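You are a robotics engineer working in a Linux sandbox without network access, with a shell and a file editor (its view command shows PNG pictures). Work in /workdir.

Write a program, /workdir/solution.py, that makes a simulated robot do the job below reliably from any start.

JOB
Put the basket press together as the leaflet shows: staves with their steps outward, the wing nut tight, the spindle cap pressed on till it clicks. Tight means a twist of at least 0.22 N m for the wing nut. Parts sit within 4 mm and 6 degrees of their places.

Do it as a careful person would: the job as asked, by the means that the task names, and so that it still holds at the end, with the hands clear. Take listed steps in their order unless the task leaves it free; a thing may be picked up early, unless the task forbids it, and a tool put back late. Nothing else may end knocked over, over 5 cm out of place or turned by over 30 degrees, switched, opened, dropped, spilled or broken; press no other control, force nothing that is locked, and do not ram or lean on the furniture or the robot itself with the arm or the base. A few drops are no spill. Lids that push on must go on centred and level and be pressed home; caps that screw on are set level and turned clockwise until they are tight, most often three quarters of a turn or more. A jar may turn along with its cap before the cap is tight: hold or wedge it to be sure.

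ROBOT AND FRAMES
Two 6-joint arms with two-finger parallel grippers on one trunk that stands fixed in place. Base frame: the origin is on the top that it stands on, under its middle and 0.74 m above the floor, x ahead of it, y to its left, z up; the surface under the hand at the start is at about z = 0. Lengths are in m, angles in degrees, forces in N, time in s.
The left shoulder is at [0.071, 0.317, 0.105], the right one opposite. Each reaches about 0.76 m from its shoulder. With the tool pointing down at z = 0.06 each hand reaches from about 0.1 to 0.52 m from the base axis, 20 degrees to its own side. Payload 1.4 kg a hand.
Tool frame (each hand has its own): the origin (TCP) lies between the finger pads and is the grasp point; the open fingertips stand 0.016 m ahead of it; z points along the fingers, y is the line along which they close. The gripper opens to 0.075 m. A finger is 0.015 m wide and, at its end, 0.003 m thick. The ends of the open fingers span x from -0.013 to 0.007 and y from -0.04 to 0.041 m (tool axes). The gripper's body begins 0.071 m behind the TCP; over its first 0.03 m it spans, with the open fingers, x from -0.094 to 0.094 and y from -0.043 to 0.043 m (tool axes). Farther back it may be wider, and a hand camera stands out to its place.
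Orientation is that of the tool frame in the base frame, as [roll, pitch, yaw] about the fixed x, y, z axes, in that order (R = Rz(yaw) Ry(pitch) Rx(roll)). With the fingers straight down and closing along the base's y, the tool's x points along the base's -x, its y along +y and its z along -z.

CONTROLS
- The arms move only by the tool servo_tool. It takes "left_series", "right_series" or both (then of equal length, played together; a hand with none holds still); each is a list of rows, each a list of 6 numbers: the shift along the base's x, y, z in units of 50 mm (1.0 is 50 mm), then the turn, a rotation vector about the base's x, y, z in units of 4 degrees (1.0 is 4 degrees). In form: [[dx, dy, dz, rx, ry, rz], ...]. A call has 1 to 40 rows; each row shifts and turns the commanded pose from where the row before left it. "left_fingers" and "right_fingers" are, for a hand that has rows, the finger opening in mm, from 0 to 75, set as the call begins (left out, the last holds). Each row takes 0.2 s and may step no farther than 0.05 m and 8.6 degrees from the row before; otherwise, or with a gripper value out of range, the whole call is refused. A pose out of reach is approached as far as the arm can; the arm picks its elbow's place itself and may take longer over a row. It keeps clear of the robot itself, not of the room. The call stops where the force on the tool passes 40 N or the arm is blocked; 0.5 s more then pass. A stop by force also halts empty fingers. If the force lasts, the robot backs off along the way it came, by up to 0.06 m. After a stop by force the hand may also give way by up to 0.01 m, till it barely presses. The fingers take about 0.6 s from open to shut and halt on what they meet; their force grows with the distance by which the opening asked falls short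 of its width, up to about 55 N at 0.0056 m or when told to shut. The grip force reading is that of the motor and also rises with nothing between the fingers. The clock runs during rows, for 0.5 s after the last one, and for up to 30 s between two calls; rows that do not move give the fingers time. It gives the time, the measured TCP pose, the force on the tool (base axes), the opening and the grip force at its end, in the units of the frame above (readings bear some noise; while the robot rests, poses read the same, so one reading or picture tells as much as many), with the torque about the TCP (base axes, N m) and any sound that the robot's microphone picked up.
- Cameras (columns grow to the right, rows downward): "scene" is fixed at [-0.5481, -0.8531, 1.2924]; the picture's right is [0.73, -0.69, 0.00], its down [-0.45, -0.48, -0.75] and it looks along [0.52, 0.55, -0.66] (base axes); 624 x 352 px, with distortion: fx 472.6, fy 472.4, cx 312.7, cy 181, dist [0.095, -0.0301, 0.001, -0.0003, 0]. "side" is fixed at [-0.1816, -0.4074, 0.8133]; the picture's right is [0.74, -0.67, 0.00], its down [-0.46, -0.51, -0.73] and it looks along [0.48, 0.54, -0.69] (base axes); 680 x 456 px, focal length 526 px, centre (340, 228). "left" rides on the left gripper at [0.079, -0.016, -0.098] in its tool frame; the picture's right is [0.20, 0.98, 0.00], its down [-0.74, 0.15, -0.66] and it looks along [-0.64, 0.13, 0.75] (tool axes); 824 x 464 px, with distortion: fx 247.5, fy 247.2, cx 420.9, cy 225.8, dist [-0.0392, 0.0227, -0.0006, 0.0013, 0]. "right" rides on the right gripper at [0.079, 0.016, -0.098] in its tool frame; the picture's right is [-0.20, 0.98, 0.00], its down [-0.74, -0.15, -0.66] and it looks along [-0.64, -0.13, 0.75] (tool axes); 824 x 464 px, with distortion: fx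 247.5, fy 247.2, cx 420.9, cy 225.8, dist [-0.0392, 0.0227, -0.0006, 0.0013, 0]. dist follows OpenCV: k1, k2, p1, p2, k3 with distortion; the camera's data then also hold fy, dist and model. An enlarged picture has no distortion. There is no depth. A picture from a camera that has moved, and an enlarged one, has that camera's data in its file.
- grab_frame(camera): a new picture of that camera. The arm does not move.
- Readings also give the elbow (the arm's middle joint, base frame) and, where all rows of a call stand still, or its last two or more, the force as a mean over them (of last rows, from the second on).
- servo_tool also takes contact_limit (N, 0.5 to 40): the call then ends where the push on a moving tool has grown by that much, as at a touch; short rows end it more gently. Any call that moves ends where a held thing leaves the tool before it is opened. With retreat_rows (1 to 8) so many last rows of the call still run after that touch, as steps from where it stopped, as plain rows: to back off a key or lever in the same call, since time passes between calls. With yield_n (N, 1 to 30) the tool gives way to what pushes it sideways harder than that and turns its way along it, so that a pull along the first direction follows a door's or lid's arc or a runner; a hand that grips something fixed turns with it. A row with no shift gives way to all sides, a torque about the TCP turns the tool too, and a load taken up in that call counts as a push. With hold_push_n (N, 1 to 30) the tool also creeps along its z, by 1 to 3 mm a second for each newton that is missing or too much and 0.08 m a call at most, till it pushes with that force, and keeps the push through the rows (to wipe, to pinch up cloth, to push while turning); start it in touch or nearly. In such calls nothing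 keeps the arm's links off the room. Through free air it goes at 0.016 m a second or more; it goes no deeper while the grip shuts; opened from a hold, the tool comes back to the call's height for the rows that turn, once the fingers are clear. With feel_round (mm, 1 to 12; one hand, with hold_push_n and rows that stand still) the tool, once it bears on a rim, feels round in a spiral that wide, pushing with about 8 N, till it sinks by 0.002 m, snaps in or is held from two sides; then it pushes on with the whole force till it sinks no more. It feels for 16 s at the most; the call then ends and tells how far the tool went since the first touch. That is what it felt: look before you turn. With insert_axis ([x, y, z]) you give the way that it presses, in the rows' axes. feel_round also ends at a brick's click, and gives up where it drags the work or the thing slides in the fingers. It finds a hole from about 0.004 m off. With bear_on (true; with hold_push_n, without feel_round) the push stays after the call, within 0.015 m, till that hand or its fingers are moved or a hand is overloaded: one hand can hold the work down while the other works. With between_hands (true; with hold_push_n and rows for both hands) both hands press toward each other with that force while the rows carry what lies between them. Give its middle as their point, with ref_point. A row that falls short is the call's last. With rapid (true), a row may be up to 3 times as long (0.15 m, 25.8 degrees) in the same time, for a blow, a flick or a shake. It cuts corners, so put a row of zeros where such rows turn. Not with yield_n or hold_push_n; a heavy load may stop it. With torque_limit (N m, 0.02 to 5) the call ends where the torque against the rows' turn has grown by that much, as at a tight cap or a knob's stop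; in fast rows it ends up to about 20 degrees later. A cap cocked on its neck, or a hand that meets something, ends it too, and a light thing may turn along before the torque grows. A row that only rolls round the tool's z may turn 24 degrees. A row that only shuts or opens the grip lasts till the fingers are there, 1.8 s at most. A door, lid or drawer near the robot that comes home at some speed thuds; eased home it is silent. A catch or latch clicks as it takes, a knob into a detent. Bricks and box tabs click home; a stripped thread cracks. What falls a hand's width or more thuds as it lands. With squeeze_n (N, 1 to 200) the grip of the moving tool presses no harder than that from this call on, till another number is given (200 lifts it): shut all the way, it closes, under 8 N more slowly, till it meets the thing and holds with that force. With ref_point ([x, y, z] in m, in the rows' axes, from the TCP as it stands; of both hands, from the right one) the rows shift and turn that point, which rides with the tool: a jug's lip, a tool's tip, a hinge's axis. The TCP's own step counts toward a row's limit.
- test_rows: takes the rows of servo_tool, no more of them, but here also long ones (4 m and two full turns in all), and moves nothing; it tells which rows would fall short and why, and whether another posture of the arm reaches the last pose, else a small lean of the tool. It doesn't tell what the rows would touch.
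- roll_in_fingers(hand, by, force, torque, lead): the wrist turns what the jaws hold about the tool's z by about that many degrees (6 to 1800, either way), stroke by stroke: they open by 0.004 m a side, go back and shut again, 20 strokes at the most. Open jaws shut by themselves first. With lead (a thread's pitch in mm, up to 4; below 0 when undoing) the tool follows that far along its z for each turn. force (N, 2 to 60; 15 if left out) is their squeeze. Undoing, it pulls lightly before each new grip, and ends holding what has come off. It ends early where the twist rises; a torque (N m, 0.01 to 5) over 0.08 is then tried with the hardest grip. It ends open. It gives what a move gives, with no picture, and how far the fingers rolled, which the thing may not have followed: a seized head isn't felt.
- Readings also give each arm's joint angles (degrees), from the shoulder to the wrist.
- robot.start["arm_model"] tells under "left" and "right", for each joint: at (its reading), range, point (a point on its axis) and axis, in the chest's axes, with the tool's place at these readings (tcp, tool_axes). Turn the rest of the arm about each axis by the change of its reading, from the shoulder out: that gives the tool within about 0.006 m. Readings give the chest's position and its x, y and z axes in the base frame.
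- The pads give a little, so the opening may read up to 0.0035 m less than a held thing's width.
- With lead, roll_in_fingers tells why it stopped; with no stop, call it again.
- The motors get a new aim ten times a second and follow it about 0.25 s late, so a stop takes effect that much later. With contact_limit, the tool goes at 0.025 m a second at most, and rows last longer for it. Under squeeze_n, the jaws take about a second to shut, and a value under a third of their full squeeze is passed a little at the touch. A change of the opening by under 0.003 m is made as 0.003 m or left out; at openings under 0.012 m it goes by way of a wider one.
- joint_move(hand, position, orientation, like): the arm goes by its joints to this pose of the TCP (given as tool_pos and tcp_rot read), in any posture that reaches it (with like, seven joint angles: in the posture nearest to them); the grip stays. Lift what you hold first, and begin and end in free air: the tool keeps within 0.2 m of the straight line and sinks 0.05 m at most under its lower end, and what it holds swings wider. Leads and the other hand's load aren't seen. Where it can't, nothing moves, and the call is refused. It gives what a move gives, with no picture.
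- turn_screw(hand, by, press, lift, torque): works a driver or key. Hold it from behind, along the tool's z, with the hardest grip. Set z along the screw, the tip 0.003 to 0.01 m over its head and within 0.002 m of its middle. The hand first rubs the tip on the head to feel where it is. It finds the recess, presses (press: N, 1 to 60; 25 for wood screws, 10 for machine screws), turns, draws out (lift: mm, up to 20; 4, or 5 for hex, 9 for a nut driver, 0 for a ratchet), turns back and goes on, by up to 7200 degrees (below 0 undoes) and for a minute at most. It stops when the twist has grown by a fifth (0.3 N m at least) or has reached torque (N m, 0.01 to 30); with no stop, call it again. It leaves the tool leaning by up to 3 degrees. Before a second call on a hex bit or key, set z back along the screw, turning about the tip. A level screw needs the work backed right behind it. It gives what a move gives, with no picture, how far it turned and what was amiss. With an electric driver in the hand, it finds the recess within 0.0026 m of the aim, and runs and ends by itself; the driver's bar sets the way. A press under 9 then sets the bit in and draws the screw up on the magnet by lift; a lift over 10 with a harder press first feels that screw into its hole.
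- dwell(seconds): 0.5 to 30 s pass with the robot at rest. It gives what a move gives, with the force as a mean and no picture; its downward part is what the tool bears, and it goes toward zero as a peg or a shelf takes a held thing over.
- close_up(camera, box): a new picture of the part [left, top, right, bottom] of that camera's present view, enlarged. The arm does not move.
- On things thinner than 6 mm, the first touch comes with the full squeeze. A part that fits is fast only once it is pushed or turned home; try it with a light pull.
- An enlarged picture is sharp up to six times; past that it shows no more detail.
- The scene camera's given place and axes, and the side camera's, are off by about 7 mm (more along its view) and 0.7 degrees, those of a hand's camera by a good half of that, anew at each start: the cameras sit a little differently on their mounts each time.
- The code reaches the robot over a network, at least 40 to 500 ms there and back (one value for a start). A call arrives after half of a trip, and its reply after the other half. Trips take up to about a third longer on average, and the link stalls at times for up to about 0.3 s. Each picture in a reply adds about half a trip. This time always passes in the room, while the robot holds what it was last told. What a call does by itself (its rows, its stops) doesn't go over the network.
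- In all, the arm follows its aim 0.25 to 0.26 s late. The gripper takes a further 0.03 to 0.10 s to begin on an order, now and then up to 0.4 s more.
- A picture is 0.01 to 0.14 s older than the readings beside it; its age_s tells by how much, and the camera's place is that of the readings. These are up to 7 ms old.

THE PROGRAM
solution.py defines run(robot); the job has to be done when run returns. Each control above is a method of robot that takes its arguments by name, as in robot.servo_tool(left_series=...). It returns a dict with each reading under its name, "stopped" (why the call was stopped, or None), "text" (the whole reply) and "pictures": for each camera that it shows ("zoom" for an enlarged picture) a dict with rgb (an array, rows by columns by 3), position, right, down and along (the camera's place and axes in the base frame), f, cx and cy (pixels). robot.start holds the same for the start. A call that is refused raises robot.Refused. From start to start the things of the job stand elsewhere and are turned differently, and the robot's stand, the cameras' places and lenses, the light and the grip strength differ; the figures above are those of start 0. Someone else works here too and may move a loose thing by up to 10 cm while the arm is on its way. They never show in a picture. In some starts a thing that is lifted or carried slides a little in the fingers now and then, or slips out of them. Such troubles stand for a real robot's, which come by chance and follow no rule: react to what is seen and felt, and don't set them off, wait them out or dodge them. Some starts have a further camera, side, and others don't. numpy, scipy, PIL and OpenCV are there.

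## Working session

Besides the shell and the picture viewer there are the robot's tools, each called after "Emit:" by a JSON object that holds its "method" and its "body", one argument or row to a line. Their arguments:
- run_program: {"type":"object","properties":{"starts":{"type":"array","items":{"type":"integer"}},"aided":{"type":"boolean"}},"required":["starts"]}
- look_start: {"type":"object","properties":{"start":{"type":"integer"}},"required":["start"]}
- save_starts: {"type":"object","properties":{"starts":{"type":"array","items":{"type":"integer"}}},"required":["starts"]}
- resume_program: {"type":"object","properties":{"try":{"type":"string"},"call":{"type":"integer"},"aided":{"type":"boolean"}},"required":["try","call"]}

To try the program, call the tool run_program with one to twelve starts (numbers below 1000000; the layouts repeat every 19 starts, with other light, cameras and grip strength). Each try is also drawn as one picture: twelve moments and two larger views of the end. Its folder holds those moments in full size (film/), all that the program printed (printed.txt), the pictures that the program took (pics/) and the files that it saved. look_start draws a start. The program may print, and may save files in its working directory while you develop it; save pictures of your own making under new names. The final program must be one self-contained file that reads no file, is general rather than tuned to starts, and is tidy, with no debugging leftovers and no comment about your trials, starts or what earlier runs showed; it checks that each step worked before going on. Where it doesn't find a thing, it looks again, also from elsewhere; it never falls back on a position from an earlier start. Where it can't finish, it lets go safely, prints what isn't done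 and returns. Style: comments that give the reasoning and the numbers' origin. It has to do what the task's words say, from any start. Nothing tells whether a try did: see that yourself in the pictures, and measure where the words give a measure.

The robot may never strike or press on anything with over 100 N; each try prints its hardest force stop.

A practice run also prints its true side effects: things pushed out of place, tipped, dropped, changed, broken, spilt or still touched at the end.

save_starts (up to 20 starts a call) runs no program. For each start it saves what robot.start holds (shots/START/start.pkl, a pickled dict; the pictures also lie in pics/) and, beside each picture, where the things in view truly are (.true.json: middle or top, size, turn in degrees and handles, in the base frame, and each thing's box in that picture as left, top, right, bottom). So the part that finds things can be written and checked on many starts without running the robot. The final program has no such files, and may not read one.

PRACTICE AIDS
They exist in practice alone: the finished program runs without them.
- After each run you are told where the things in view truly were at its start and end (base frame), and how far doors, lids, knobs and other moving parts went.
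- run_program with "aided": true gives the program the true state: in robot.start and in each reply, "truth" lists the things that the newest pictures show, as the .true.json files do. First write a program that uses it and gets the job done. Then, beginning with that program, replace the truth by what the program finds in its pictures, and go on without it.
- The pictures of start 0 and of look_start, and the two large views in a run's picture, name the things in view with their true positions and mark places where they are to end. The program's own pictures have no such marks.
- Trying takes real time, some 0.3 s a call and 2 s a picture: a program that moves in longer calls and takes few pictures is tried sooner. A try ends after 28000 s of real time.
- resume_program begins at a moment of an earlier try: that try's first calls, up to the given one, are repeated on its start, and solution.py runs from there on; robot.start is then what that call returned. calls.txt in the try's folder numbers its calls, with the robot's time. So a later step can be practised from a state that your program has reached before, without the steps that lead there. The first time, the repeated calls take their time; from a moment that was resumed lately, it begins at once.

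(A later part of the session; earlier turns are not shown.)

```bash
cd /workdir; cat src/e_find* src/e_search*
```

```text
# ---------------------------------------------------------------------------
# Finding the press, and calibrating the arms on it.
# ---------------------------------------------------------------------------

# The part of the table that the arms can work on.
TABLE_X, TABLE_Y = (0.04, 0.72), (-0.46, 0.68)
# While a part is unaccounted for, the hands stay this high: over the staves in their rack.
UNSEEN = 0.11


def free_pixels(view):
    """Which pixels show none of the view's other items: the hand, and things already found."""
    camera = chain_pose(view.chain)
    free = np.ones(view.size[::-1], np.uint8)
    for item in view.items:
        for block in () if item.fitted else item.shape.blocks:
            local = apply(inverse(camera) @ chain_pose(item.chain), block)
            local = local[local[:, 2] > 0.005]
            if len(local) > 2:
                cv2.fillConvexPoly(free, cv2.convexHull(view.pixels(local).astype(np.int32)), 0)
    return cv2.erode(free, np.ones((5, 5))) > 0


def peaks(scores, count, apart):
    """Indices of the highest local maxima of a 2-d array."""
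    top = (scores == cv2.dilate(scores, np.ones((apart, apart)))) & (scores > 0)
    return np.argwhere(top)[np.argsort(-scores[top])[:count]]


def locate_dish(pictures):
    """Roughly where the press stands: the one red disc of 18 cm, in any of these pictures."""
    pitch = 5 * MM
    spots = grid(TABLE_X, TABLE_Y, pitch) + (0, 0, 0.045)
    red = np.zeros(spots.shape[:2], np.float32)
    for picture in pictures:
        view = View(picture, [Link(camera_pose(picture))])
        at = view.project(spots.reshape(-1, 3)).reshape(*red.shape, 2).astype(np.float32)
        colour = cv2.remap(view.image, at, None, cv2.INTER_LINEAR)
        # Log of red over green: 0.1 to 0.35 on the wood, over 0.7 on the red paint.
        red = np.maximum(red, colour[..., 0] - colour[..., 1] > 0.55)
    disc = cv2.getStructuringElement(cv2.MORPH_ELLIPSE, (37, 37)).astype(np.float32)
    filled = cv2.filter2D(red, -1, disc / disc.sum(), borderType=cv2.BORDER_CONSTANT)
    filled = cv2.GaussianBlur(filled, (0, 0), 2)
    best = np.unravel_index(filled.argmax(), filled.shape)
    return spots[best][:2] if filled[best] > 0.5 else None


def best_turn(view, item, period):
    """Fit an upright item whose place is about right, trying all its turns."""
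    link, yaws = item.chain[0], np.arange(0, period, 1.5)
    T = chain_pose(item.chain)
    maps = edge_maps(view, 0.8 * view.scale(T[:3, 3]))
    scores = np.array([sweep(view, maps, item.shape, T @ rot_z(yaw), np.zeros((1, 3))) for yaw in yaws])
    starts = [link.T] + [link.T @ rot_z(yaws[i]) for i, _ in peaks(scores, 3, 5)]
    return best_fit([view], link, starts, worth=Fit.evidence, margin=8)


def sight_press(scene, arm):
    """Find the dish in the hand's picture. Gives the tool's true pose, or None, and how well
    the feet show at each of the eight turns that the sockets leave open."""
    press, first = scene.press, not (scene.left.sightings or scene.right.sightings)
    doubt = 0.045 if len(arm.sightings) < 2 else 0.02
    hand = Link(arm.T, (doubt / MM,) * 3 + (doubt / 0.15 / DEG,) * 3)
    # The sockets would mislead until their turn is known, so at first rim and spindle go alone.
    item = Item(dish_shape(0) if first else press.shape, Link(press.T))
    view = scene.view(arm, arm.picture(press.outline(), doubt + 0.01), hand, [item], [press, scene.beyond])
    middle, eye = apply(press.T, (0, 0, 0.05)), (arm.T @ arm.mount)[:3, 3]
    sight = unit(middle - eye)
    across = unit(np.cross(sight, UP))
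    offsets = grid((-doubt, doubt), (-doubt, doubt), 1.5 * MM) @ [across, np.cross(sight, across), sight]
    maps, free, starts = edge_maps(view, 1.5 * view.scale(middle)), free_pixels(view), []
    for depth in (0,) if len(arm.sightings) > 2 else (-0.02, 0, 0.02):
        scores = sweep(view, maps, item.shape, press.T, offsets.reshape(-1, 3) + depth * sight, free)
        for i, j in peaks(scores.reshape(offsets.shape[:2]), 2, 5):
            # The dish may seem displaced because it is, or because the hand leans.
            lean = about(eye, np.cross(offsets[i, j], sight) / np.linalg.norm(middle - eye))
            starts += [shift(*-depth * sight) @ about(middle, sight * twist * DEG) @ change @ arm.T
                       for change in (lean, shift(*-offsets[i, j]))
                       for twist in ((0,) if arm.sightings else (-3, 3))]
    for attempt in range(5):
        fit = best_fit([view], hand, starts, (4, 2, 1, 0.5, 0.3)[attempt > 0:])
        if first:
            item.shape = press.shape
            fit = best_turn(view, item, 45)
        # True fits score 0.55 to 0.7, false ones under 0.45.
        if fit.score() > 0.53:
            break
        # The rim's edges lie close together, and a fit that leans can pair the wrong ones.
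        steps = scene.random.normal(size=(12, 6)) * [3 * MM, 3 * MM, 8 * MM, 4 * DEG, 4 * DEG, 0]
        starts = [hand.T] + [moved(shift(*middle), step) @ shift(*-middle) @ hand.T for step in steps]
    if fit.score() < 0.48 or fit.seen() < 1000:
        return None, 0
    seen = chain_pose(item.chain)
    if first:
        # The first sighting says where the press stands, taking the hand's reading for true.
        press.T = upright(arm.T @ inverse(hand.T) @ seen)
        press.T[2, 3] = 0
    tool, votes = press.T @ inverse(seen) @ hand.T, []
    for k in range(8):
        feet = Item(feet_shape(), Link(press.T @ rot_z(45 * k)))
        fit = Fit([scene.view(arm, view.picture, Link(tool), [feet], [scene.beyond])], (0.5,))
        votes.append(fit.seen() * (fit.score() - 0.15))
    return tool, np.array(votes)


def calibrate(scene, arm):
    """Look at the press from postures as unlike as can be, until the arm's errors are known."""
    choices = scene.viewpoints(arm, apply(scene.press.T, (0, 0, 0.06)), (0.2, 0.34), (35, 75))
    steepness = unit((arm.frames(choices)[-1] @ arm.mount)[:, :3, 3] - scene.press.T[:3, 3])[:, 2]
    taken, mounted, votes = [arm.q], False, 0
    for _ in range(18):
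        # The dish is easiest to find from above. Later each step goes a moderate way, so that
        # the last sightings still tell where to look.
        worth = cdist(choices, taken).min(1) - 0.4 * np.linalg.norm(choices - arm.q, axis=1)
        taken.append(choices[np.argmax(worth if arm.sightings else np.minimum(worth, 0.1) + steepness)])
        try:
            scene.travel(arm, taken[-1])
        except Trouble:
            continue
        mounted = mounted or arm.calibrate_mount()
        seen, feet = sight_press(scene, arm) if mounted else (None, 0)
        if seen is not None:
            arm.sightings.append((arm.reading, seen))
            arm.learn()
            votes = votes + feet
        if len(arm.sightings) == 8:
            return votes
    raise Trouble(f"the {arm.hand} camera does not make out the press")


def recentre(scene):
    """Correct the press's place, which came from one crooked reading, by where the arms stand."""
    change = inverse(upright(blend(*(arm.ends()[0] for arm in scene.arms), 0.5)))
    change[2, 3] = 0
    scene.press.T = change @ scene.press.T
    for arm in scene.arms:
        arm.sightings = [(reading, change @ T) for reading, T in arm.sightings]
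        arm.learn()


def find_press(scene):
    """Raise both hands, find the press, and calibrate each arm on it."""
    for arm in scene.arms:
        out = arm.T[:3, 3] - arm.linkage.foot
        arm.follow(arm.line(shift(*arm.T[:2, 3], 0.24) @ rot_z(math.atan2(out[1], out[0]) / DEG)
                            @ rot_y(140) @ rot_z(arm.q[5] / DEG), 0.02))
    # Nothing of the kit stands higher than the spindle.
    scene.floor = SPINDLE_TOP * MM
    pictures = [p for name, p in scene.robot.start["pictures"].items() if name in ("scene", "side")]
    for bearings in ((-20, 40), (20, 10), (-45, -10)):
        for arm, bearing in zip(scene.arms, bearings):
            scene.park(arm, bearing)
            pictures.append(arm.picture())
        place = locate_dish(pictures)
        if place is not None:
            break
    else:
        raise Trouble("the press is nowhere to be seen")
    scene.press = Thing("press", dish_shape(), shift(*place))
    # Until the rest is found, the hands stay over the staves' tops and near the press's far rim.
    beyond = Shape()
    beyond.box((150, 400), (-500, 500), (0, 300), False)
    scene.beyond = Thing("unknown ground", beyond, shift(*place))
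    scene.things += [scene.press, scene.beyond]
    scene.floor = UNSEEN
    votes = 0
    for arm in scene.arms:
        scene.park(scene.other(arm))
        votes = votes + calibrate(scene, arm)
    scene.things.remove(scene.press)
    scene.press = Thing("press", press_shape(), scene.press.T @ rot_z(45 * votes.argmax()))
    scene.things.append(scene.press)
    recentre(scene)


# ---------------------------------------------------------------------------
# Finding the loose things: guesses from a wide picture, proved by a close-up.
# ---------------------------------------------------------------------------

def measure(scene, arm, thing, T, doubt, swing=0, leaning=1.5):
    """Take a close look at a thing that is within doubt of pose T and swing degrees of its heading.

    Gives the pose that fits best, and the fit.
    """
    upright_or_inverted, middle, pitch = abs(T[2, 2]) > 0.95, thing.middle(T), max(doubt / 12, MM)
    has_heading = thing.period or not upright_or_inverted
    any_turn = thing.period == 180 and upright_or_inverted and isinstance(thing, Part)
    turning = 20 if any_turn else 3 + swing if has_heading else 0.01
    link = Link(shift(*middle), (doubt / MM, doubt / MM, 1, leaning, leaning, turning))
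    item = Item(thing.shape, link, Link(shift(*-middle) @ T))
    view = scene.view(arm, arm.picture(thing.outline(T), doubt + 3 * MM), None, [item], [thing])
    maps = edge_maps(view, 0.8 * pitch / MM * view.scale(middle))
    offsets = grid((-doubt, doubt), (-doubt, doubt), pitch)
    yaws = np.linspace(-swing, swing, 1 + 2 * int(bool(has_heading) * swing * DEG * thing.radius / pitch / 2))
    scores = np.array([sweep(view, maps, thing.shape, about(middle, UP * yaw * DEG) @ T, offsets.reshape(-1, 3))
                       for yaw in yaws]).reshape(len(yaws), *offsets.shape[:2])
    starts = [shift(*middle + offsets[i, j]) @ rot_z(yaws[scores[:, i, j].argmax()] if len(yaws) > 1 else 0)
              for i, j in peaks(scores.max(0), 3, 3)]
    fit = best_fit([view], link, [link.T] + starts, (2 * pitch / MM, pitch / MM, 0.5, 0.25))
    if any_turn:
        # A round middle fits passably at any turn.
        fit = best_turn(view, item, thing.period)
    return chain_pose(item.chain), fit


def convincing(fit):
    """True fits score 0.45 to 0.8. Chance gives a large shape 0.2 and a small one up to 0.4."""
    return fit.score() > 0.32 + 18 / max(fit.seen(), 120)


def shows_all(fit, thing, eye):
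    """Whether each quarter of a thing's length is borne out; a row of staves fits in part when
    it is shifted by one. The eye is given in the thing's frame."""
    points = thing.shape.edges_from(eye)[0]
    points, trace = points[~thing.shape.hides(eye, points)], fit.traces[0]
    axis = (thing.high - thing.low)[:2].argmax()
    due, bounds = np.histogram(points[:, axis], 4)
    return (np.histogram(trace.points[:, axis], bounds, weights=trace.support)[0] >= 0.21 * due).all()


def inspect(scene, arm, part, doubt=0.012):
    """Correct a part's pose by a close look. Tells whether it is there."""
    T, fit = measure(scene, arm, part, part.T, doubt)
    print("  inspect", part.name, round(fit.score(), 2), round(fit.seen()), show(gap(part.T, T)))
    if convincing(fit):
        part.T = T
    return convincing(fit)


def showing(arm, cameras, spots):
    """For each pose of the camera, which spots it shows from near enough and steeply enough."""
    view = View(arm.lens, [Link(arm.mount)], arm.hand_items(Link(np.eye(4))))
    free = cv2.erode(free_pixels(view).astype(np.uint8), np.ones((25, 25)), borderValue=0) > 0
    rays = spots.reshape(-1, 3) - cameras[:, None, :3, 3]
    at = np.clip(view.pixels((rays @ cameras[:, :3, :3]).reshape(-1, 3)), 0, view.size - 1).astype(int)
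    lengths = np.linalg.norm(rays, axis=2)
    shown = free[at[:, 1], at[:, 0]].reshape(lengths.shape) & (lengths < 0.43) & (-rays[..., 2] > 0.57 * lengths)
    return shown.reshape(len(cameras), *spots.shape[:-1])


def guesses(view, thing, attitudes, admits):
    """The poses on the table at which a thing's edges best meet those in a wide picture.

    The function admits tells which spots of the table are to be tried.
    """
    pitch = np.clip(thing.radius / 14, 2.5 * MM, 5 * MM)
    spots, free = grid(TABLE_X, TABLE_Y, pitch), free_pixels(view)
    maps = edge_maps(view, max(0.4 * pitch / MM, 1))
    # Bare table needs no trying: there have to be edges about the spot.
    busy = cv2.GaussianBlur(maps.max(0) * free, (0, 0), 0.5 * thing.radius / MM)
    at = view.project(spots.reshape(-1, 3) + UP * thing.centre[2]).reshape(*spots.shape[:2], 2)
    tried = admits(spots) & (cv2.remap(busy, at.astype(np.float32), None, cv2.INTER_LINEAR) > 0.05)
    # Which edges show is worked out once for each tile of the table.
    tiles = spots[..., :2] // max(0.08, thing.radius) @ (1000, 1)
    scores = np.zeros((len(attitudes), *tiles.shape))
    for tile in np.unique(tiles[tried]):
        here = tried & (tiles == tile)
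        middle = spots[here].mean(0)
        for k, attitude in enumerate(attitudes):
            scores[k][here] = sweep(view, maps, thing.shape, shift(*middle) @ attitude, spots[here] - middle, free)
    return [(shift(*spots[i, j]) @ attitudes[scores[:, i, j].argmax()], 2 * pitch + 4 * MM)
            for i, j in peaks(scores.max(0), 3, 9) if scores[:, i, j].max() > 0.2 + 0.002 / thing.radius]


def spot(scene, arm, picture, thing, attitudes, admits):
    """Look for one thing in the wide picture that the arm has just taken.

    Gives the places where only a part of it seemed to show.
    """
    hints = []
    for T, doubt in guesses(scene.view(arm, picture), thing, attitudes, admits):
        T, fit = measure(scene, arm, thing, T, doubt, 7, 0.3 if abs(T[2, 2]) > 0.99 else 3)
        print("  spot", thing.name, round(fit.score(), 2), round(fit.seen()), thing.middle(T) / MM, round(yaw_of(T)), round(tilt_of(T)), convincing(fit))
        if convincing(fit):
            if shows_all(fit, thing, apply(inverse(T), (arm.T @ arm.mount)[:3, 3])):
                thing.T = upright(T) if T[2, 2] > 0.99 else T
                return []
            hints.append(thing.middle(T))
    return hints


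def search(scene, things, near, radius, fallen=False):
    """Look over the table from one place after another, first within this radius of a point,
    until these things are found. The larger go first, lest a small shape be found in them."""
    spots = grid(TABLE_X, TABLE_Y, 0.02).reshape(-1, 3)

    def around(point, reach):
        return np.exp(-(np.linalg.norm((spots - point)[:, :2], axis=1) / reach) ** 4)

    wanted, options = around(near, radius) + 0.003, []
    for arm in scene.arms:
        targets = spots[scene.random.choice(len(spots), 12000, p=wanted / wanted.sum())]
        q = scene.viewpoints(arm, targets, (0.2, 0.34), (45, 88))
        options += zip([arm] * len(q), q, showing(arm, arm.frames(q)[-1] @ arm.mount, spots))
    for look in range(min(18, len(options))):
        arm, q, shown = options.pop(np.argmax([wanted @ shown * (1 - 0.05 * np.linalg.norm(q - arm.q))
                                               for arm, q, shown in options]))
        try:
            scene.park(scene.other(arm))
            scene.travel(arm, q)
        except Trouble:
            continue
        wanted[shown] *= 0.25
        picture, camera = arm.picture(), (arm.T @ arm.mount)[None]
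        print(" view", look, arm.hand, camera[0, :3, 3] / MM); keep(arm, picture)

        def admits(points):
            close = np.linalg.norm((points - near)[..., :2], axis=-1) < radius * (1.4 + 0.2 * look)
            return close & showing(arm, camera, points)[0]

        for thing in sorted(things, key=lambda thing: -thing.radius):
            if thing.T is None:
                attitudes = thing.attitudes(5 if thing.radius > 0.1 else 10, fallen or look > 9)
                for hint in spot(scene, arm, picture, thing, attitudes, admits):
                    wanted += around(hint, 1.2 * thing.radius + 0.02)
        if all(thing.T is not None for thing in things):
            return
    raise Trouble("nowhere to be seen: " + ", ".join(thing.name for thing in things if thing.T is None))


def match_leaflet(view, cards):
    """How like the leaflet a picture looks at each pose, slid across by up to 20 cm in steps of 5 mm."""
    up, across = np.meshgrid(np.arange(5, 300, 5), np.arange(-405, 410, 5), indexing="ij")
    pattern = -sum(dark * (np.hypot((across - y) / wide, (up - z) / high) < 1) for y, z, wide, high, dark in DRAWINGS)
    pattern = cv2.GaussianBlur(pattern.astype(np.float32), (0, 0), 0.8)[:, 40:-40]
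    points = apply(rot_y(30), np.c_[0 * up.ravel(), across.ravel(), up.ravel()] * MM)
    green = np.where(free_pixels(view), view.image[..., 1], np.nan)
    scores = []
    for T in cards:
        at = view.project(apply(T, points)).reshape(*up.shape, 2).astype(np.float32)
        strip = cv2.remap(green, at, None, cv2.INTER_LINEAR, borderValue=np.nan)
        # What is out of sight passes for blank card.
        strip[np.isnan(strip)] = np.nanpercentile(np.r_[strip.ravel(), 0], 65)
        scores.append(cv2.matchTemplate(strip, pattern, cv2.TM_CCOEFF_NORMED)[0])
    return np.array(scores)


def find_leaflet(scene):
    """Find the leaflet behind the press, so that the hands can use the room up to it."""
    arm, middle = scene.left, scene.press.T[:3, 3]
    cards = [shift(*middle) @ rot_z(yaw) @ shift(x) for yaw in range(-20, 21, 2) for x in np.arange(0.11, 0.36, 0.005)]
    scene.park(scene.other(arm))
    choices = scene.viewpoints(arm, middle + (0.25, 0, 0.1), (0.4, 0.55), (12, 35))
    scores = []
    for q in choices[np.argsort(np.linalg.norm(choices - parked(arm, -20), axis=1))][:50:10]:
        with contextlib.suppress(Trouble):
            scene.travel(arm, q)
        picture = arm.picture(); keep(arm, picture)
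        scores.append(match_leaflet(scene.view(arm, picture, hidden=[scene.beyond]), cards))
        likeness = np.mean(scores, axis=0)
        card, slide = np.unravel_index(likeness.argmax(), likeness.shape)
        T = cards[card] @ shift(y=(slide - 40) * 5 * MM)
        print("  leaflet", round(likeness.max(), 2), T[:2, 3] / MM, round(yaw_of(T)))
        # The true place scores 0.6 to 0.8, any other under 0.3.
        if len(scores) > 1 and likeness.max() > 0.5:
            scene.things.remove(scene.beyond)
            scene.things.append(Thing("leaflet", leaflet_shape(), T))
            return


def find_kit(scene, parts):
    """Find the rack with its staves, and the other parts."""
    find_leaflet(scene)
    scene.rack = Thing("rack", rack_shape(SLOTS), period=180)
    scene.things += [scene.rack, *parts]
    search(scene, [scene.rack] + [part for part in parts if part.name != "stave"], scene.press.T[:3, 3], 0.42)
    for stave, slot in zip([part for part in parts if part.name == "stave"], SLOTS):
        stave.T = scene.rack.T @ slot
    scene.things.remove(scene.rack)
    scene.rack = Thing("rack", rack_shape(), scene.rack.T)
    scene.things.append(scene.rack)
    scene.floor = 0.0


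def look_on_press(scene, part, likely):
    """Look from three places whether a part is in one of these poses."""
    arm = scene.left
    scene.park(scene.other(arm))
    choices = scene.viewpoints(arm, np.mean([part.middle(T) for T in likely], axis=0), (0.16, 0.28), (25, 70))
    for q in choices[:3]:
        with contextlib.suppress(Trouble):
            scene.travel(arm, q)
        T, fit = max((measure(scene, arm, part, T, 5 * MM) for T in likely),
                     key=lambda found: found[1].score() * min(found[1].seen(), 60))
        print("  on press", part.name, round(fit.score(), 2), round(fit.seen()), T[:3, 3] / MM)
        if convincing(fit):
            part.T = T
            return


def find_again(scene, part, seats):
    """Find a part that was moved or has fallen: on or over its seats, in the rack, or on the table."""
    if part.name == "stave":
        likely = [*seats, *resting_places(scene, part)]
    else:
        likely = [shift(z=h) @ seats[0] for h in np.arange(-0.01, part.entry - part.seat + 0.005, 0.005)]
    likely = [T for T in likely if np.linalg.norm((T[:3, 3] - part.last)[:2]) < 0.09]
    for arm in scene.arms:
        scene.park(arm)
    scene.floor = UNSEEN
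    try:
        if likely:
            look_on_press(scene, part, likely)
        if part.T is None:
            search(scene, [part], part.last, 0.13, True)
    finally:
        scene.floor = 0.0
```

```bash
cd /workdir; cat src/f_plan* src/g_handle*
```

```text
# ---------------------------------------------------------------------------
# Choosing an arm and a grip that serve both to pick a part up and to set it down.
# ---------------------------------------------------------------------------

class Grip:
    """The tool's pose in a part's frame, and the width between the pads."""

    def __init__(self, T, width):
        self.T, self.width = T, width


def grips(width, leans, heights, at=0.0, azimuths=(0,), aside=0.0):
    """Grips that close along a part's y, over x = at and y = aside, with the fingertips at these
    heights (all mm).

    With a positive lean the tool points toward the part's +x and has its camera underneath.
    """
    found = []
    for lean in leans:
        T = rot_y(180 - lean)
        lowest = apply(T, np.array([(6, 0, TIP), (-7.5, 0, TIP)]))[:, 2].min()
        x = at * np.sign(lean) - apply(T, (0, 0, 8))[0]
        found += [Grip(rot_z(azimuth) @ shift(x * MM, aside * MM, (height - lowest) * MM) @ T, width * MM)
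                  for height in heights for azimuth in azimuths]
    return found


class Part(Thing):
    """A loose part of the kit."""

    def __init__(self, name, shape, period, seat, grips, falls=(), spare=(), entry=SPINDLE_TOP, play=1.5):
        super().__init__(name, shape, None, period, falls)
        self.last = None            # where to begin looking if it goes missing
        self.gripped = None         # its pose in the tool frame when it was last gripped
        self.seat = seat * MM       # the height of its foot once it is in place
        self.grips = grips
        self.spare = spare          # further grips, to move it to a better place or stand it up again
        self.entry = entry * MM     # the height at which its foot first meets the press
        self.play = play * MM       # how far off it may be lined up there


def hoop(name, inner, seat):
    """Over the staves a hoop has to be held by a lug; on the table its band will do too."""
    band = [grip for side in (-1, 1)
            for grip in grips(2.8, (-15, 10, 35), (3,), azimuths=(-50, 0, 50), aside=side * (inner + 1.4))]
    return Part(name, hoop_shape(inner, inner + 2.8, inner + 23.2), 180, seat,
                grips(10, (-45, -35, 35, 40, 45, 50), (2,), -inner - 18.2), (), band)


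def kit():
    """The parts in the leaflet's order."""
    steep, slanted = (-45, -35, -25, -15, 0, 15, 25, 35, 45), (-60, -45, 45, 60)
    return [
        Part("drain plate", plate_shape(38, 3, 12, 22, 6.7), 0, DISH_FLOOR,
             grips(24, (-50, -46, -42, -38, -34, 45, 50, 54), (6, 9)), (), grips(24, (-20, 0, 25), (6,))),
        *(Part("stave", stave_shape(), 360, DISH_FLOOR,
               grips(8.6, (10, 15, 20, 25, 30, 36), (73,), azimuths=(90, -90)),
               [rot_y(-90), rot_y(96), rot_x(90), rot_x(-90)],
               grips(31, slanted, (53,), -4, (0, 180)) + grips(8.6, slanted, (70,), azimuths=(90, -90)),
               SOCKET_TOP, 1.0) for _ in range(8)),
        hoop("wide hoop", 57.5, 68),
        hoop("narrow hoop", 53, 104),
        Part("press plate", plate_shape(40, 9, 12.9, 88, 7.5), 0, 58, grips(25.6, (-55, -45, 35, 45, 55), (62, 70)),
             [rot_y(109)], grips(25.6, (-85, -70, -20, 0, 20, 75, 85), (56,))),
        Part("thrust collar", ring_shape(17, 10, 6.7), 0, 146, grips(34, steep, (2,), -3), [rot_y(90)]),
        Part("wing nut", nut_shape(), 180, 166.5, grips(25, steep, (3,)),
             [rot_y(19) @ rot_x(90), rot_y(-19) @ rot_x(90), rot_x(180)],
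             grips(57.3, (-135, -60, *steep[::2], 60, 135), (9,), azimuths=(90,))
             + grips(25, steep[2::2], (3,), azimuths=(-20, 20))),
        Part("spindle cap", cap_shape(), 0, 178.5, grips(18, (15, 20, 25, 30), (4,)), [rot_y(90), rot_y(180)],
             grips(18, (-135, -60, *steep[::2], 60, 135), (4,), -3), play=0.5)]


# A carry that is more strained than this is not tried.
HOPELESS = 15
# What it counts to put a part down on the way and take it afresh.
REGRIP = 4


def strain(scene, arm, poses, heights, opening, skip):
    """How awkward it is to hold the tool at these heights over each pose: about 1 with room to
    spare, and without bound toward a joint's limit or a collision."""
    poses = np.array([shift(z=h) for h in heights]) @ np.reshape(poses, (-1, 1, 4, 4))
    q = arm.solve(poses)
    room = arm.room(q).reshape(poses.shape[:2])
    clear = np.zeros(room.shape)
    # A hand that points upward has no place on a table.
    reached = (room > 1).all(1) & (poses[:, 0, 2, 2] < 0)
    if reached.any():
        clear[reached] = scene.clearance(arm, q.reshape(*room.shape, 6)[reached].reshape(-1, 6),
                                         min(opening, 0.075), skip, True).reshape(-1, len(heights))
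    cost = 4 / np.maximum(room - 1, 1e-3) + 3 / np.maximum(clear / MM - 0.5, 1e-3)
    for failed in (angles for which, angles in scene.shunned if which is arm):
        apart = np.nan_to_num(np.linalg.norm(q - failed, axis=1)).reshape(room.shape) / DEG
        cost += 5 * np.exp(-(apart / 15) ** 2) + 1.5 * np.exp(-(apart / 40) ** 2)
    return cost


def pick_strain(scene, arm, part, poses, width, gone=(), rise=0.0):
    """The same for taking a part up, where it may have to rise so far to come off the press."""
    return strain(scene, arm, poses, np.arange(0, rise + 0.013, 0.012), width + 0.014, [part, *gone]).max(1)


def place_strain(scene, arm, part, poses, width, seat):
    """The same for going down to a seat, and how far above it the hand has to let go."""
    top = max(part.entry - seat[2, 3], 0) + 0.008
    heights = np.linspace(0, top, 2 + int(top / 0.01))
    steps = strain(scene, arm, poses, heights, width + 0.006, [part])
    # A height costs the worst that is met on the way down to it, and the drop that is left.
    cost = np.maximum.accumulate(steps[:, ::-1], 1)[:, ::-1]
    cost[:, 1:] += np.where(heights < top - 0.08, 2 + heights / 0.02, np.inf)[1:]
    return cost.min(1), heights[cost.argmin(1)]


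class Plan:
    """One carry: the arm, its grip on the part, and the part's poses at either end."""

    def __init__(self, strain, arm, part, grip, source, goal, drop=0.0, final=True):
        self.strain, self.arm, self.part, self.grip = strain, arm, part, grip
        self.source, self.goal, self.drop = source, goal, drop
        self.final = final  # whether the goal is on the press


def on_press(scene, T):
    return np.linalg.norm((T - scene.press.T)[:2, 3]) < 0.06 and T[2, 3] > 0.025


def resting_places(scene, part, fallen=False):
    """Poses in which the part could be put down: free slots of the rack, or bare spots of the table."""
    others = scene.placed(part)
    if part.name == "stave":
        return np.array([T for T in scene.rack.T @ SLOTS
                         if all(np.linalg.norm((T - other.T)[:3, 3]) > 0.02 for other in others)])
    spots = grid((0.12, 0.5), (-0.3, 0.56), 0.03).reshape(-1, 3)
    for thing in others:
        spots = spots[thing.shape.distance(apply(inverse(thing.T), spots + UP * 3 * MM)) > part.radius + 0.022]
    # Spots before the press are within reach of both arms.
    spots = spots[np.argsort(np.linalg.norm(spots - scene.press.T[:3, 3] * (0.6, 0.4, 0), axis=1))]
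    upright_ones = part.attitudes(30)
    return np.array([shift(*p) @ attitude for p in spots[:60:2] for attitude in upright_ones]
                    + [shift(*p) @ attitude for p in spots[:60:15] if fallen
                       for attitude in part.attitudes(30, True)[len(upright_ones):]])


def plan_carry(scene, part, seats):
    """The least strained way to take a part to its seat, which it may enter in any of these poses.

    Where no grip serves well at both ends, this is the first leg, to a place where it is taken afresh.
    """
    fallen, sources = tilt_of(part.T) > 30, part.T @ part.turns()
    holds = [(arm, grip) for arm in scene.arms for grip in [*part.grips, *part.spare]]
    rise = max(part.entry - part.T[2, 3], 0) * on_press(scene, part.T)
    picks = np.array([pick_strain(scene, arm, part, sources @ grip.T, grip.width, (), rise) for arm, grip in holds])
    places, drops = np.full((2, len(holds), len(seats)), np.inf)
    for k, (arm, grip) in enumerate(holds):
        if grip in part.grips:
            places[k], drops[k] = place_strain(scene, arm, part, seats @ grip.T, grip.width, seats[0])
    # For each hold, the strain that is still to come once the part is in the hand.
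    onward, stands = places.min(1), resting_places(scene, part, fallen)
    if (picks.min(1) + onward).min() > REGRIP + 3 and len(stands):
        poses = stands[:, None] @ part.turns()
        there = np.array([pick_strain(scene, arm, part, poses @ grip.T, grip.width)
                          for arm, grip in holds]).reshape(len(holds), *poses.shape[:2])
        for _ in range(3 if fallen else 1):
            by_way = there.min(2) + (there.min(2) + onward[:, None]).min(0) + REGRIP * (2 - stands[:, 2, 2])
            onward = np.minimum(onward, by_way.min(1))
    k = (picks.min(1) + onward).argmin()
    (arm, grip), i = holds[k], picks[k].argmin()
    if max(picks[k, i], onward[k] / 3) > HOPELESS:
        # It is looked for afresh, and what failed before gets another chance.
        part.last, part.T, scene.shunned = part.middle(), None, []
        raise Trouble(f"no hand can take the {part.name} to its seat")
    if onward[k] == places[k].min():
        j = places[k].argmin()
        return Plan(picks[k, i] + onward[k], arm, part, grip, sources[i], seats[j], drops[k, j])
    j = by_way[k].argmin()
    return Plan(picks[k, i] + onward[k], arm, part, grip, sources[i], poses[j, there[k, j].argmin()], final=False)


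def plan_stave(scene, staves, seats):
    """The next stave to carry, such that each of the others still has a socket that suits it."""
    arm, holds = scene.left, np.array([grip.T for grip in staves[0].grips])
    width = staves[0].grips[0].width
    standing = [stave for stave in staves if tilt_of(stave.T) < 30]
    plans = []
    if standing:
        now, later = (np.array([pick_strain(scene, arm, stave, upright(stave.T) @ holds, width, gone)
                                for stave in standing]) for gone in ((), standing))
        places = np.array([place_strain(scene, arm, staves[0], seat @ holds, width, seat)[0] for seat in seats])
        best = np.minimum((later[:, None] + places).min(2), 2 * HOPELESS)
        for i, j in zip(*linear_sum_assignment(best)):
            k, stave = (now[i] + places[j]).argmin(), standing[i]
            plan = Plan(now[i, k] + places[j, k], arm, stave, stave.grips[k], upright(stave.T), seats[j])
            if plan.strain < HOPELESS:
                plans.append((plan.strain - 0.9 * best[i, j], plan))
    return min(plans, key=lambda pair: pair[0])[1] if plans else plan_carry(scene, staves[0], np.array(seats))


# ---------------------------------------------------------------------------
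# Picking up and setting down.
# ---------------------------------------------------------------------------

def nearest_turn(part, T, like):
    """Of the poses that look the same as T, the one whose heading is nearest to that of like."""
    angle = yaw_of(inverse(T) @ like)
    return T @ rot_z(angle - wrap(angle, part.period) if part.period else angle)


def take_hold(scene, plan):
    """Close the fingers on a resting part by the planned grip. Gives the tool's pose."""
    arm, part, grip = plan.arm, plan.part, plan.grip
    opening, part.last = min(grip.width + 0.016, 0.075), part.middle()
    scene.park(scene.other(arm))
    if abs(arm.opening - opening) > 3 * MM:
        arm.grip(opening)
    way = scene.way_out(arm, plan.source @ grip.T, 0.008)
    # This posture counts as one that failed until the fingers are about the part.
    scene.shunned.append((arm, arm.solve(way[0])[0]))
    scene.travel(arm, arm.solve(way[-1])[0])
    if not inspect(scene, arm, part):
        part.T = None
        raise Trouble(f"the {part.name} is not where it was")
    seen = nearest_turn(part, part.T, plan.source)
    heading = rot_z(yaw_of(seen @ inverse(plan.source))) @ plan.source
    goal = pose(heading[:3, :3], seen[:3, 3]) @ grip.T
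    way = [goal @ inverse(way[0]) @ T for T in way[::-1]]
    if arm.room(arm.solve(way)).min() < -2 or not arm.allows(arm.solve(way)):
        raise Trouble(f"the {arm.hand} arm cannot get down to the {part.name}")
    arm.settle(way[-3], 1.5 * MM, arm.line(way[0]) + way[1:-2])
    stopped = arm.settle(goal, 1.2 * MM, way[-2:])
    short = arm.T[2, 3] - goal[2, 3]
    if stopped and MM < short < 6 * MM:
        # The fingertips have met the table a little early; pressing on it pushes them aside.
        goal = shift(z=short + 0.7 * MM) @ goal
        stopped = arm.settle(goal, 1.5 * MM)
    if not stopped:
        scene.shunned.pop()
        arm.grip(0)
    print("  gripped", part.name, round(arm.opening / MM, 1), show(gap(goal, arm.T)))
    # The pads give, so the opening reads up to 3.5 mm less than the width.
    if stopped or not -4 * MM < arm.opening - grip.width < 3 * MM:
        part.T = None
        arm.grip(opening)
        arm.follow(way[::-1])
        raise Trouble(f"the fingers did not close on the {part.name}: {stopped or 'the width is wrong'}")
    part.T, part.gripped = None, inverse(grip.T)
    arm.held = (part, part.gripped)
    return goal


def lift(scene, arm, T):
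    """Raise the load from tool pose T into the open; off the spindle it goes straight up."""
    part, held = arm.held
    straight = part.entry + 5 * MM - (T @ held)[2, 3] if on_press(scene, T @ held) else 0
    way = scene.way_out(arm, T, max(straight, 0.02))
    stopped = arm.settle(way[-1], 8 * MM, way)
    if stopped:
        raise Trouble(f"the {part.name} does not lift: {stopped}")


def look_at_load(scene, arm, also=np.zeros((0, 3))):
    """Find how the part sits in the fingers, from a close-up that also takes in these points."""
    part, held = arm.held
    picture = arm.picture(np.vstack([part.outline(arm.T @ held), also]), 0.012)
    pads = shift(z=8 * MM)

    def fitted(spread, starts):
        load, rest = Link(pads, spread), Link(inverse(pads) @ part.gripped)
        view = scene.view(arm, picture, None, [Item(part.shape, Link(arm.T), load, rest)])
        fit = best_fit([view], load, [T @ inverse(rest.T) for T in starts], (1.5, 1, 0.5, 0.25))
        return fit.score(), load.T @ rest.T

    # Seen end on, a part fits many poses about equally well, so it counts as sitting much as it
    # was gripped unless the picture clearly shows that it slid or swung in the plane of the pads.
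    score, T = fitted((1, 0.7, 1, 0.5, 0.7, 0.5), [part.gripped, held])
    view = scene.view(arm, picture)
    slides = grid((-0.018, 0.018), (-0.018, 0.018), MM)[..., (0, 2, 1)]
    swings = [about(pads[:3, 3], (0, angle * DEG, 0)) @ held for angle in np.arange(-12, 13, 1.5)]
    maps = edge_maps(view, 0.7 * view.scale(part.middle(arm.T @ held)))
    scores = np.array([sweep(view, maps, part.shape, arm.T @ swung, slides.reshape(-1, 3) @ arm.T[:3, :3].T)
                       for swung in swings]).reshape(len(swings), *slides.shape[:2])
    slid_score, slid = fitted((8, 1, 8, 1, 8, 1), [T] + [shift(*slides[i, j]) @ swings[scores[:, i, j].argmax()]
                                                         for i, j in peaks(scores.max(0), 3, 3)])
    print("  load", round(score, 2), show(gap(pads, T @ inverse(part.gripped) @ pads)), round(slid_score, 2), show(gap(pads, slid @ inverse(part.gripped) @ pads)))
    if slid_score > score + 0.05:
        score, T, part.gripped = slid_score, slid, slid
    # True fits score 0.45 to 0.8.
    if score < 0.38:
        raise Trouble(f"the {part.name} cannot be made out in the fingers")
    arm.held = (part, T)
    return picture


def look_at_base(scene, arm, base, close_up):
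    """The change that takes true poses to those that the arm's model needs hereabouts, from how
    the press or the rack shows. Where the close-up has too little of it, a wider picture is taken."""
    part, held = arm.held
    for wide in (False, True):
        hand = Link(arm.T, (1.5, 1.5, 2, 0.6, 0.6, 0.4))
        items = [Item(part.shape, hand, Link(held), fitted=False, margin=MM), Item(base.shape, Link(base.T))]
        view = scene.view(arm, arm.picture(base.outline()) if wide else close_up, hand, items, [base])
        offsets = grid((-0.006, 0.006), (-0.006, 0.006), 0.75 * MM) @ chain_pose(view.chain)[:3, :3].T
        maps = edge_maps(view, 0.6 * view.scale(base.middle()))
        scores = sweep(view, maps, base.shape, base.T, offsets.reshape(-1, 3))
        starts = [shift(*-offsets[i, j]) @ arm.T for i, j in peaks(scores.reshape(offsets.shape[:2]), 2, 3)]
        fit = best_fit([view], hand, [arm.T] + starts)
        print("  base", round(fit.score(), 2), round(fit.seen()), show(hand.offset()))
        if fit.score() > 0.4 and fit.seen() > 30:
            return arm.T @ inverse(hand.T)
    return np.eye(4)


def line_up(scene, arm, base, target):
    """Hold the part at the target pose, looking and correcting in turn. Gives the tool's pose for it."""
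    part = arm.held[0]
    below = apply(target, [(x, y, -0.025) for x in (-0.02, 0.02) for y in (-0.02, 0.02)])
    for _ in range(5):
        change = look_at_base(scene, arm, base, look_at_load(scene, arm, below))
        now = inverse(change) @ arm.T @ arm.held[1]
        goal = change @ nearest_turn(part, target, now) @ inverse(arm.held[1])
        error = gap(now, nearest_turn(part, target, now))
        print("  error", show(error))
        if np.linalg.norm(error[:2]) < part.play and abs(error[2]) < 2 * MM and np.linalg.norm(error[3:]) < DEG:
            return goal
        way = scene.way_out(arm, goal)[::-1] if np.linalg.norm(error[:3]) > 0.012 else [goal]
        arm.settle(goal, 1.2 * MM, arm.line(way[0]) + way[1:])
    if np.linalg.norm(error[:3]) + 0.06 * np.linalg.norm(error[3:]) > 5 * MM:
        raise Trouble(f"the {part.name} cannot be lined up")
    return goal


def foot_height(arm):
    return (arm.T @ arm.held[1])[2, 3]


def guided(arm):
    """Whether the load is so far down the spindle that it has nothing left to catch on."""
    part, held = arm.held
    return "plate" in part.name and 0.03 < foot_height(arm) < THREAD_TOP * MM - 0.016


def dab(arm, T, rings):
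    """Lift a part that has caught at pose T and set it on again, ever farther around, till it sinks.

    Gives the shift at which it did, or None. Dragged sideways, it would stick and swing in the fingers.
    """
    caught = foot_height(arm)
    for radius, count in ((0, 1), (1.3 * MM, 6), (2.6 * MM, 9), (3.9 * MM, 12))[:rings + 1]:
        for angle in np.arange(count) * 2 * math.pi / count:
            aside = shift(radius * math.cos(angle), radius * math.sin(angle))
            poses = [shift(z=h * MM) @ aside @ T for h in (3, 3, 3, 3, 2, 1, 0, 0, 0, 0, 0)]
            arm.press(poses, (0, 0, 0, 0, 0, 0, 1, 2, 3, 3, 3), np.r_[np.ones(10) * 1.2, 0])
            print("  dab", aside[:2, 3] / MM, show(gap(T @ arm.held[1], arm.T @ arm.held[1])), arm.force)
            if caught - foot_height(arm) > 2.2 * MM:
                return aside
    return None


def lower(arm, top, depth, push):
    """Go down from pose top, shaking so that nothing sticks. Tells how much of the depth is left."""
    done, usual_lag, start = 0.0, 0.0, (top @ arm.held[1])[2, 3]
    while done < depth + push + usual_lag - 0.5 * MM:
        # The command never gets far ahead, so a part that catches is pressed with a few newtons only.
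        depths = np.minimum(done + np.minimum(np.arange(1, 8), 4) * 2 * MM, depth + push + usual_lag)
        if arm.follow([shift(z=-d) @ top for d in depths], np.r_[np.ones(6) * 1.2, 0]):
            break
        done, sunk = depths[-1], start - foot_height(arm)
        print("  down", round(done / MM, 1), show(gap(shift(z=-done) @ top @ arm.held[1], arm.T @ arm.held[1])), arm.force)
        if sunk > depth - 3.5 * MM:
            continue
        # A bore that rubs on the spindle makes the hand lag more.
        if done - sunk < usual_lag + (6 if guided(arm) else 3) * MM:
            usual_lag = (usual_lag + done - sunk) / 2
            continue
        aside = dab(arm, shift(z=-sunk - usual_lag) @ top, 1 if guided(arm) else 3)
        if aside is None:
            break
        top, done = aside @ top, start - foot_height(arm) + usual_lag
    sunk = start - foot_height(arm)
    # Pushing folds the wrist and slides the load along, so it is led back under where it began.
    arm.follow([shift(z=-sunk) @ top] * 7, np.r_[FADE[::2], 0])
    return depth - sunk


def release(scene, arm, part, place):
    """Let go of a part that should now be at this place, and look at it on the way up."""
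    arm.held, part.T, part.last = None, place, place[:3, 3]
    arm.follow([arm.T] * 3, np.r_[1, 1, 0])
    arm.grip(arm.opening + 0.01)
    way = scene.way_out(arm, arm.T, 0.016)
    arm.follow(way[:6], 1.0)
    found = inspect(scene, arm, part, 4 * MM)
    if way[6:]:
        arm.follow(way[6:])
    if not (found or inspect(scene, arm, part)):
        part.T = None
    print("  released", part.name, None if part.T is None else show(gap(place, part.T)))


def insert(scene, arm, base, seat, drop=0.0):
    """Carry the load over its seat on the press or in the rack, and lower it to so far above it.

    Where it catches, it starts afresh from the top.
    """
    part = arm.held[0]
    height = part.entry + 3 * MM - part.seat
    way = scene.way_out(arm, shift(z=height) @ seat @ inverse(arm.held[1]))
    scene.travel(arm, arm.solve(way[-1])[0])
    for attempt in range(3):
        top = line_up(scene, arm, base, shift(z=height) @ seat)
        left = lower(arm, top, height - drop, 0 if drop else 4 * MM)
        print("  left", round(left / MM, 1))
        # A long bore can bind on the spindle in the soft wrist; let go, it slides the rest of the way.
        if left < 4 * MM or guided(arm) and left + drop < 0.04 + 0.02 * attempt:
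            return
        arm.follow(arm.line(top) + [top] * 3, 1.0)
    raise Trouble(f"the {part.name} does not go down to its seat")


def set_down(scene, arm, place):
    """Put the held part down on the table, or into the rack."""
    part, above = arm.held[0], shift(z=0.02) @ place
    if part.name == "stave" and tilt_of(place) < 30:
        insert(scene, arm, scene.rack, place)
    else:
        scene.travel(arm, arm.solve(scene.way_out(arm, above @ inverse(arm.held[1]))[-1])[0])
        with contextlib.suppress(Trouble):
            look_at_load(scene, arm)
        way = scene.way_out(arm, above @ inverse(arm.held[1]))[::-1]
        arm.settle(way[-1], 1.5 * MM, arm.line(way[0]) + way[1:])
        lower(arm, way[-1], 0.02, 2 * MM)
    release(scene, arm, part, place)


def put_aside(scene, arm):
    """Put down the part that the hand should hold, if it is still there."""
    part, held = arm.held
    arm.held, part.last = None, arm.T[:3, 3]
    arm.grip(0)
    # A grip on a stave reads 7 mm. A hoop's band is too thin to tell, so it counts as held.
    if arm.opening > 4 * MM or "hoop" in part.name and abs(inverse(held)[1, 3]) > 0.02:
        arm.held = (part, held)
        lift(scene, arm, arm.T)
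        places = (resting_places(scene, part, True)[:, None] @ part.turns()).reshape(-1, 4, 4)
        costs = pick_strain(scene, arm, part, places @ inverse(held), arm.opening) - REGRIP * places[:, 2, 2]
        set_down(scene, arm, places[costs.argmin()])


def free_hand(scene, arm):
    """Leave the hand empty and drawn back, whatever it was doing."""
    for _ in range(2):
        with contextlib.suppress(Trouble):
            if arm.held:
                put_aside(scene, arm)
    if arm.held:
        # It cannot be carried anywhere, so it is lowered onto whatever lies below.
        arm.follow(arm.line(shift(z=-foot_height(arm)) @ arm.T), contact_limit=6)
        arm.held = None
    if scene.clearance(arm, arm.q)[0] < 0.02:
        arm.grip(arm.opening + 0.01)
        arm.follow(scene.way_out(arm, arm.T, 0.008))
    scene.park(arm)
```

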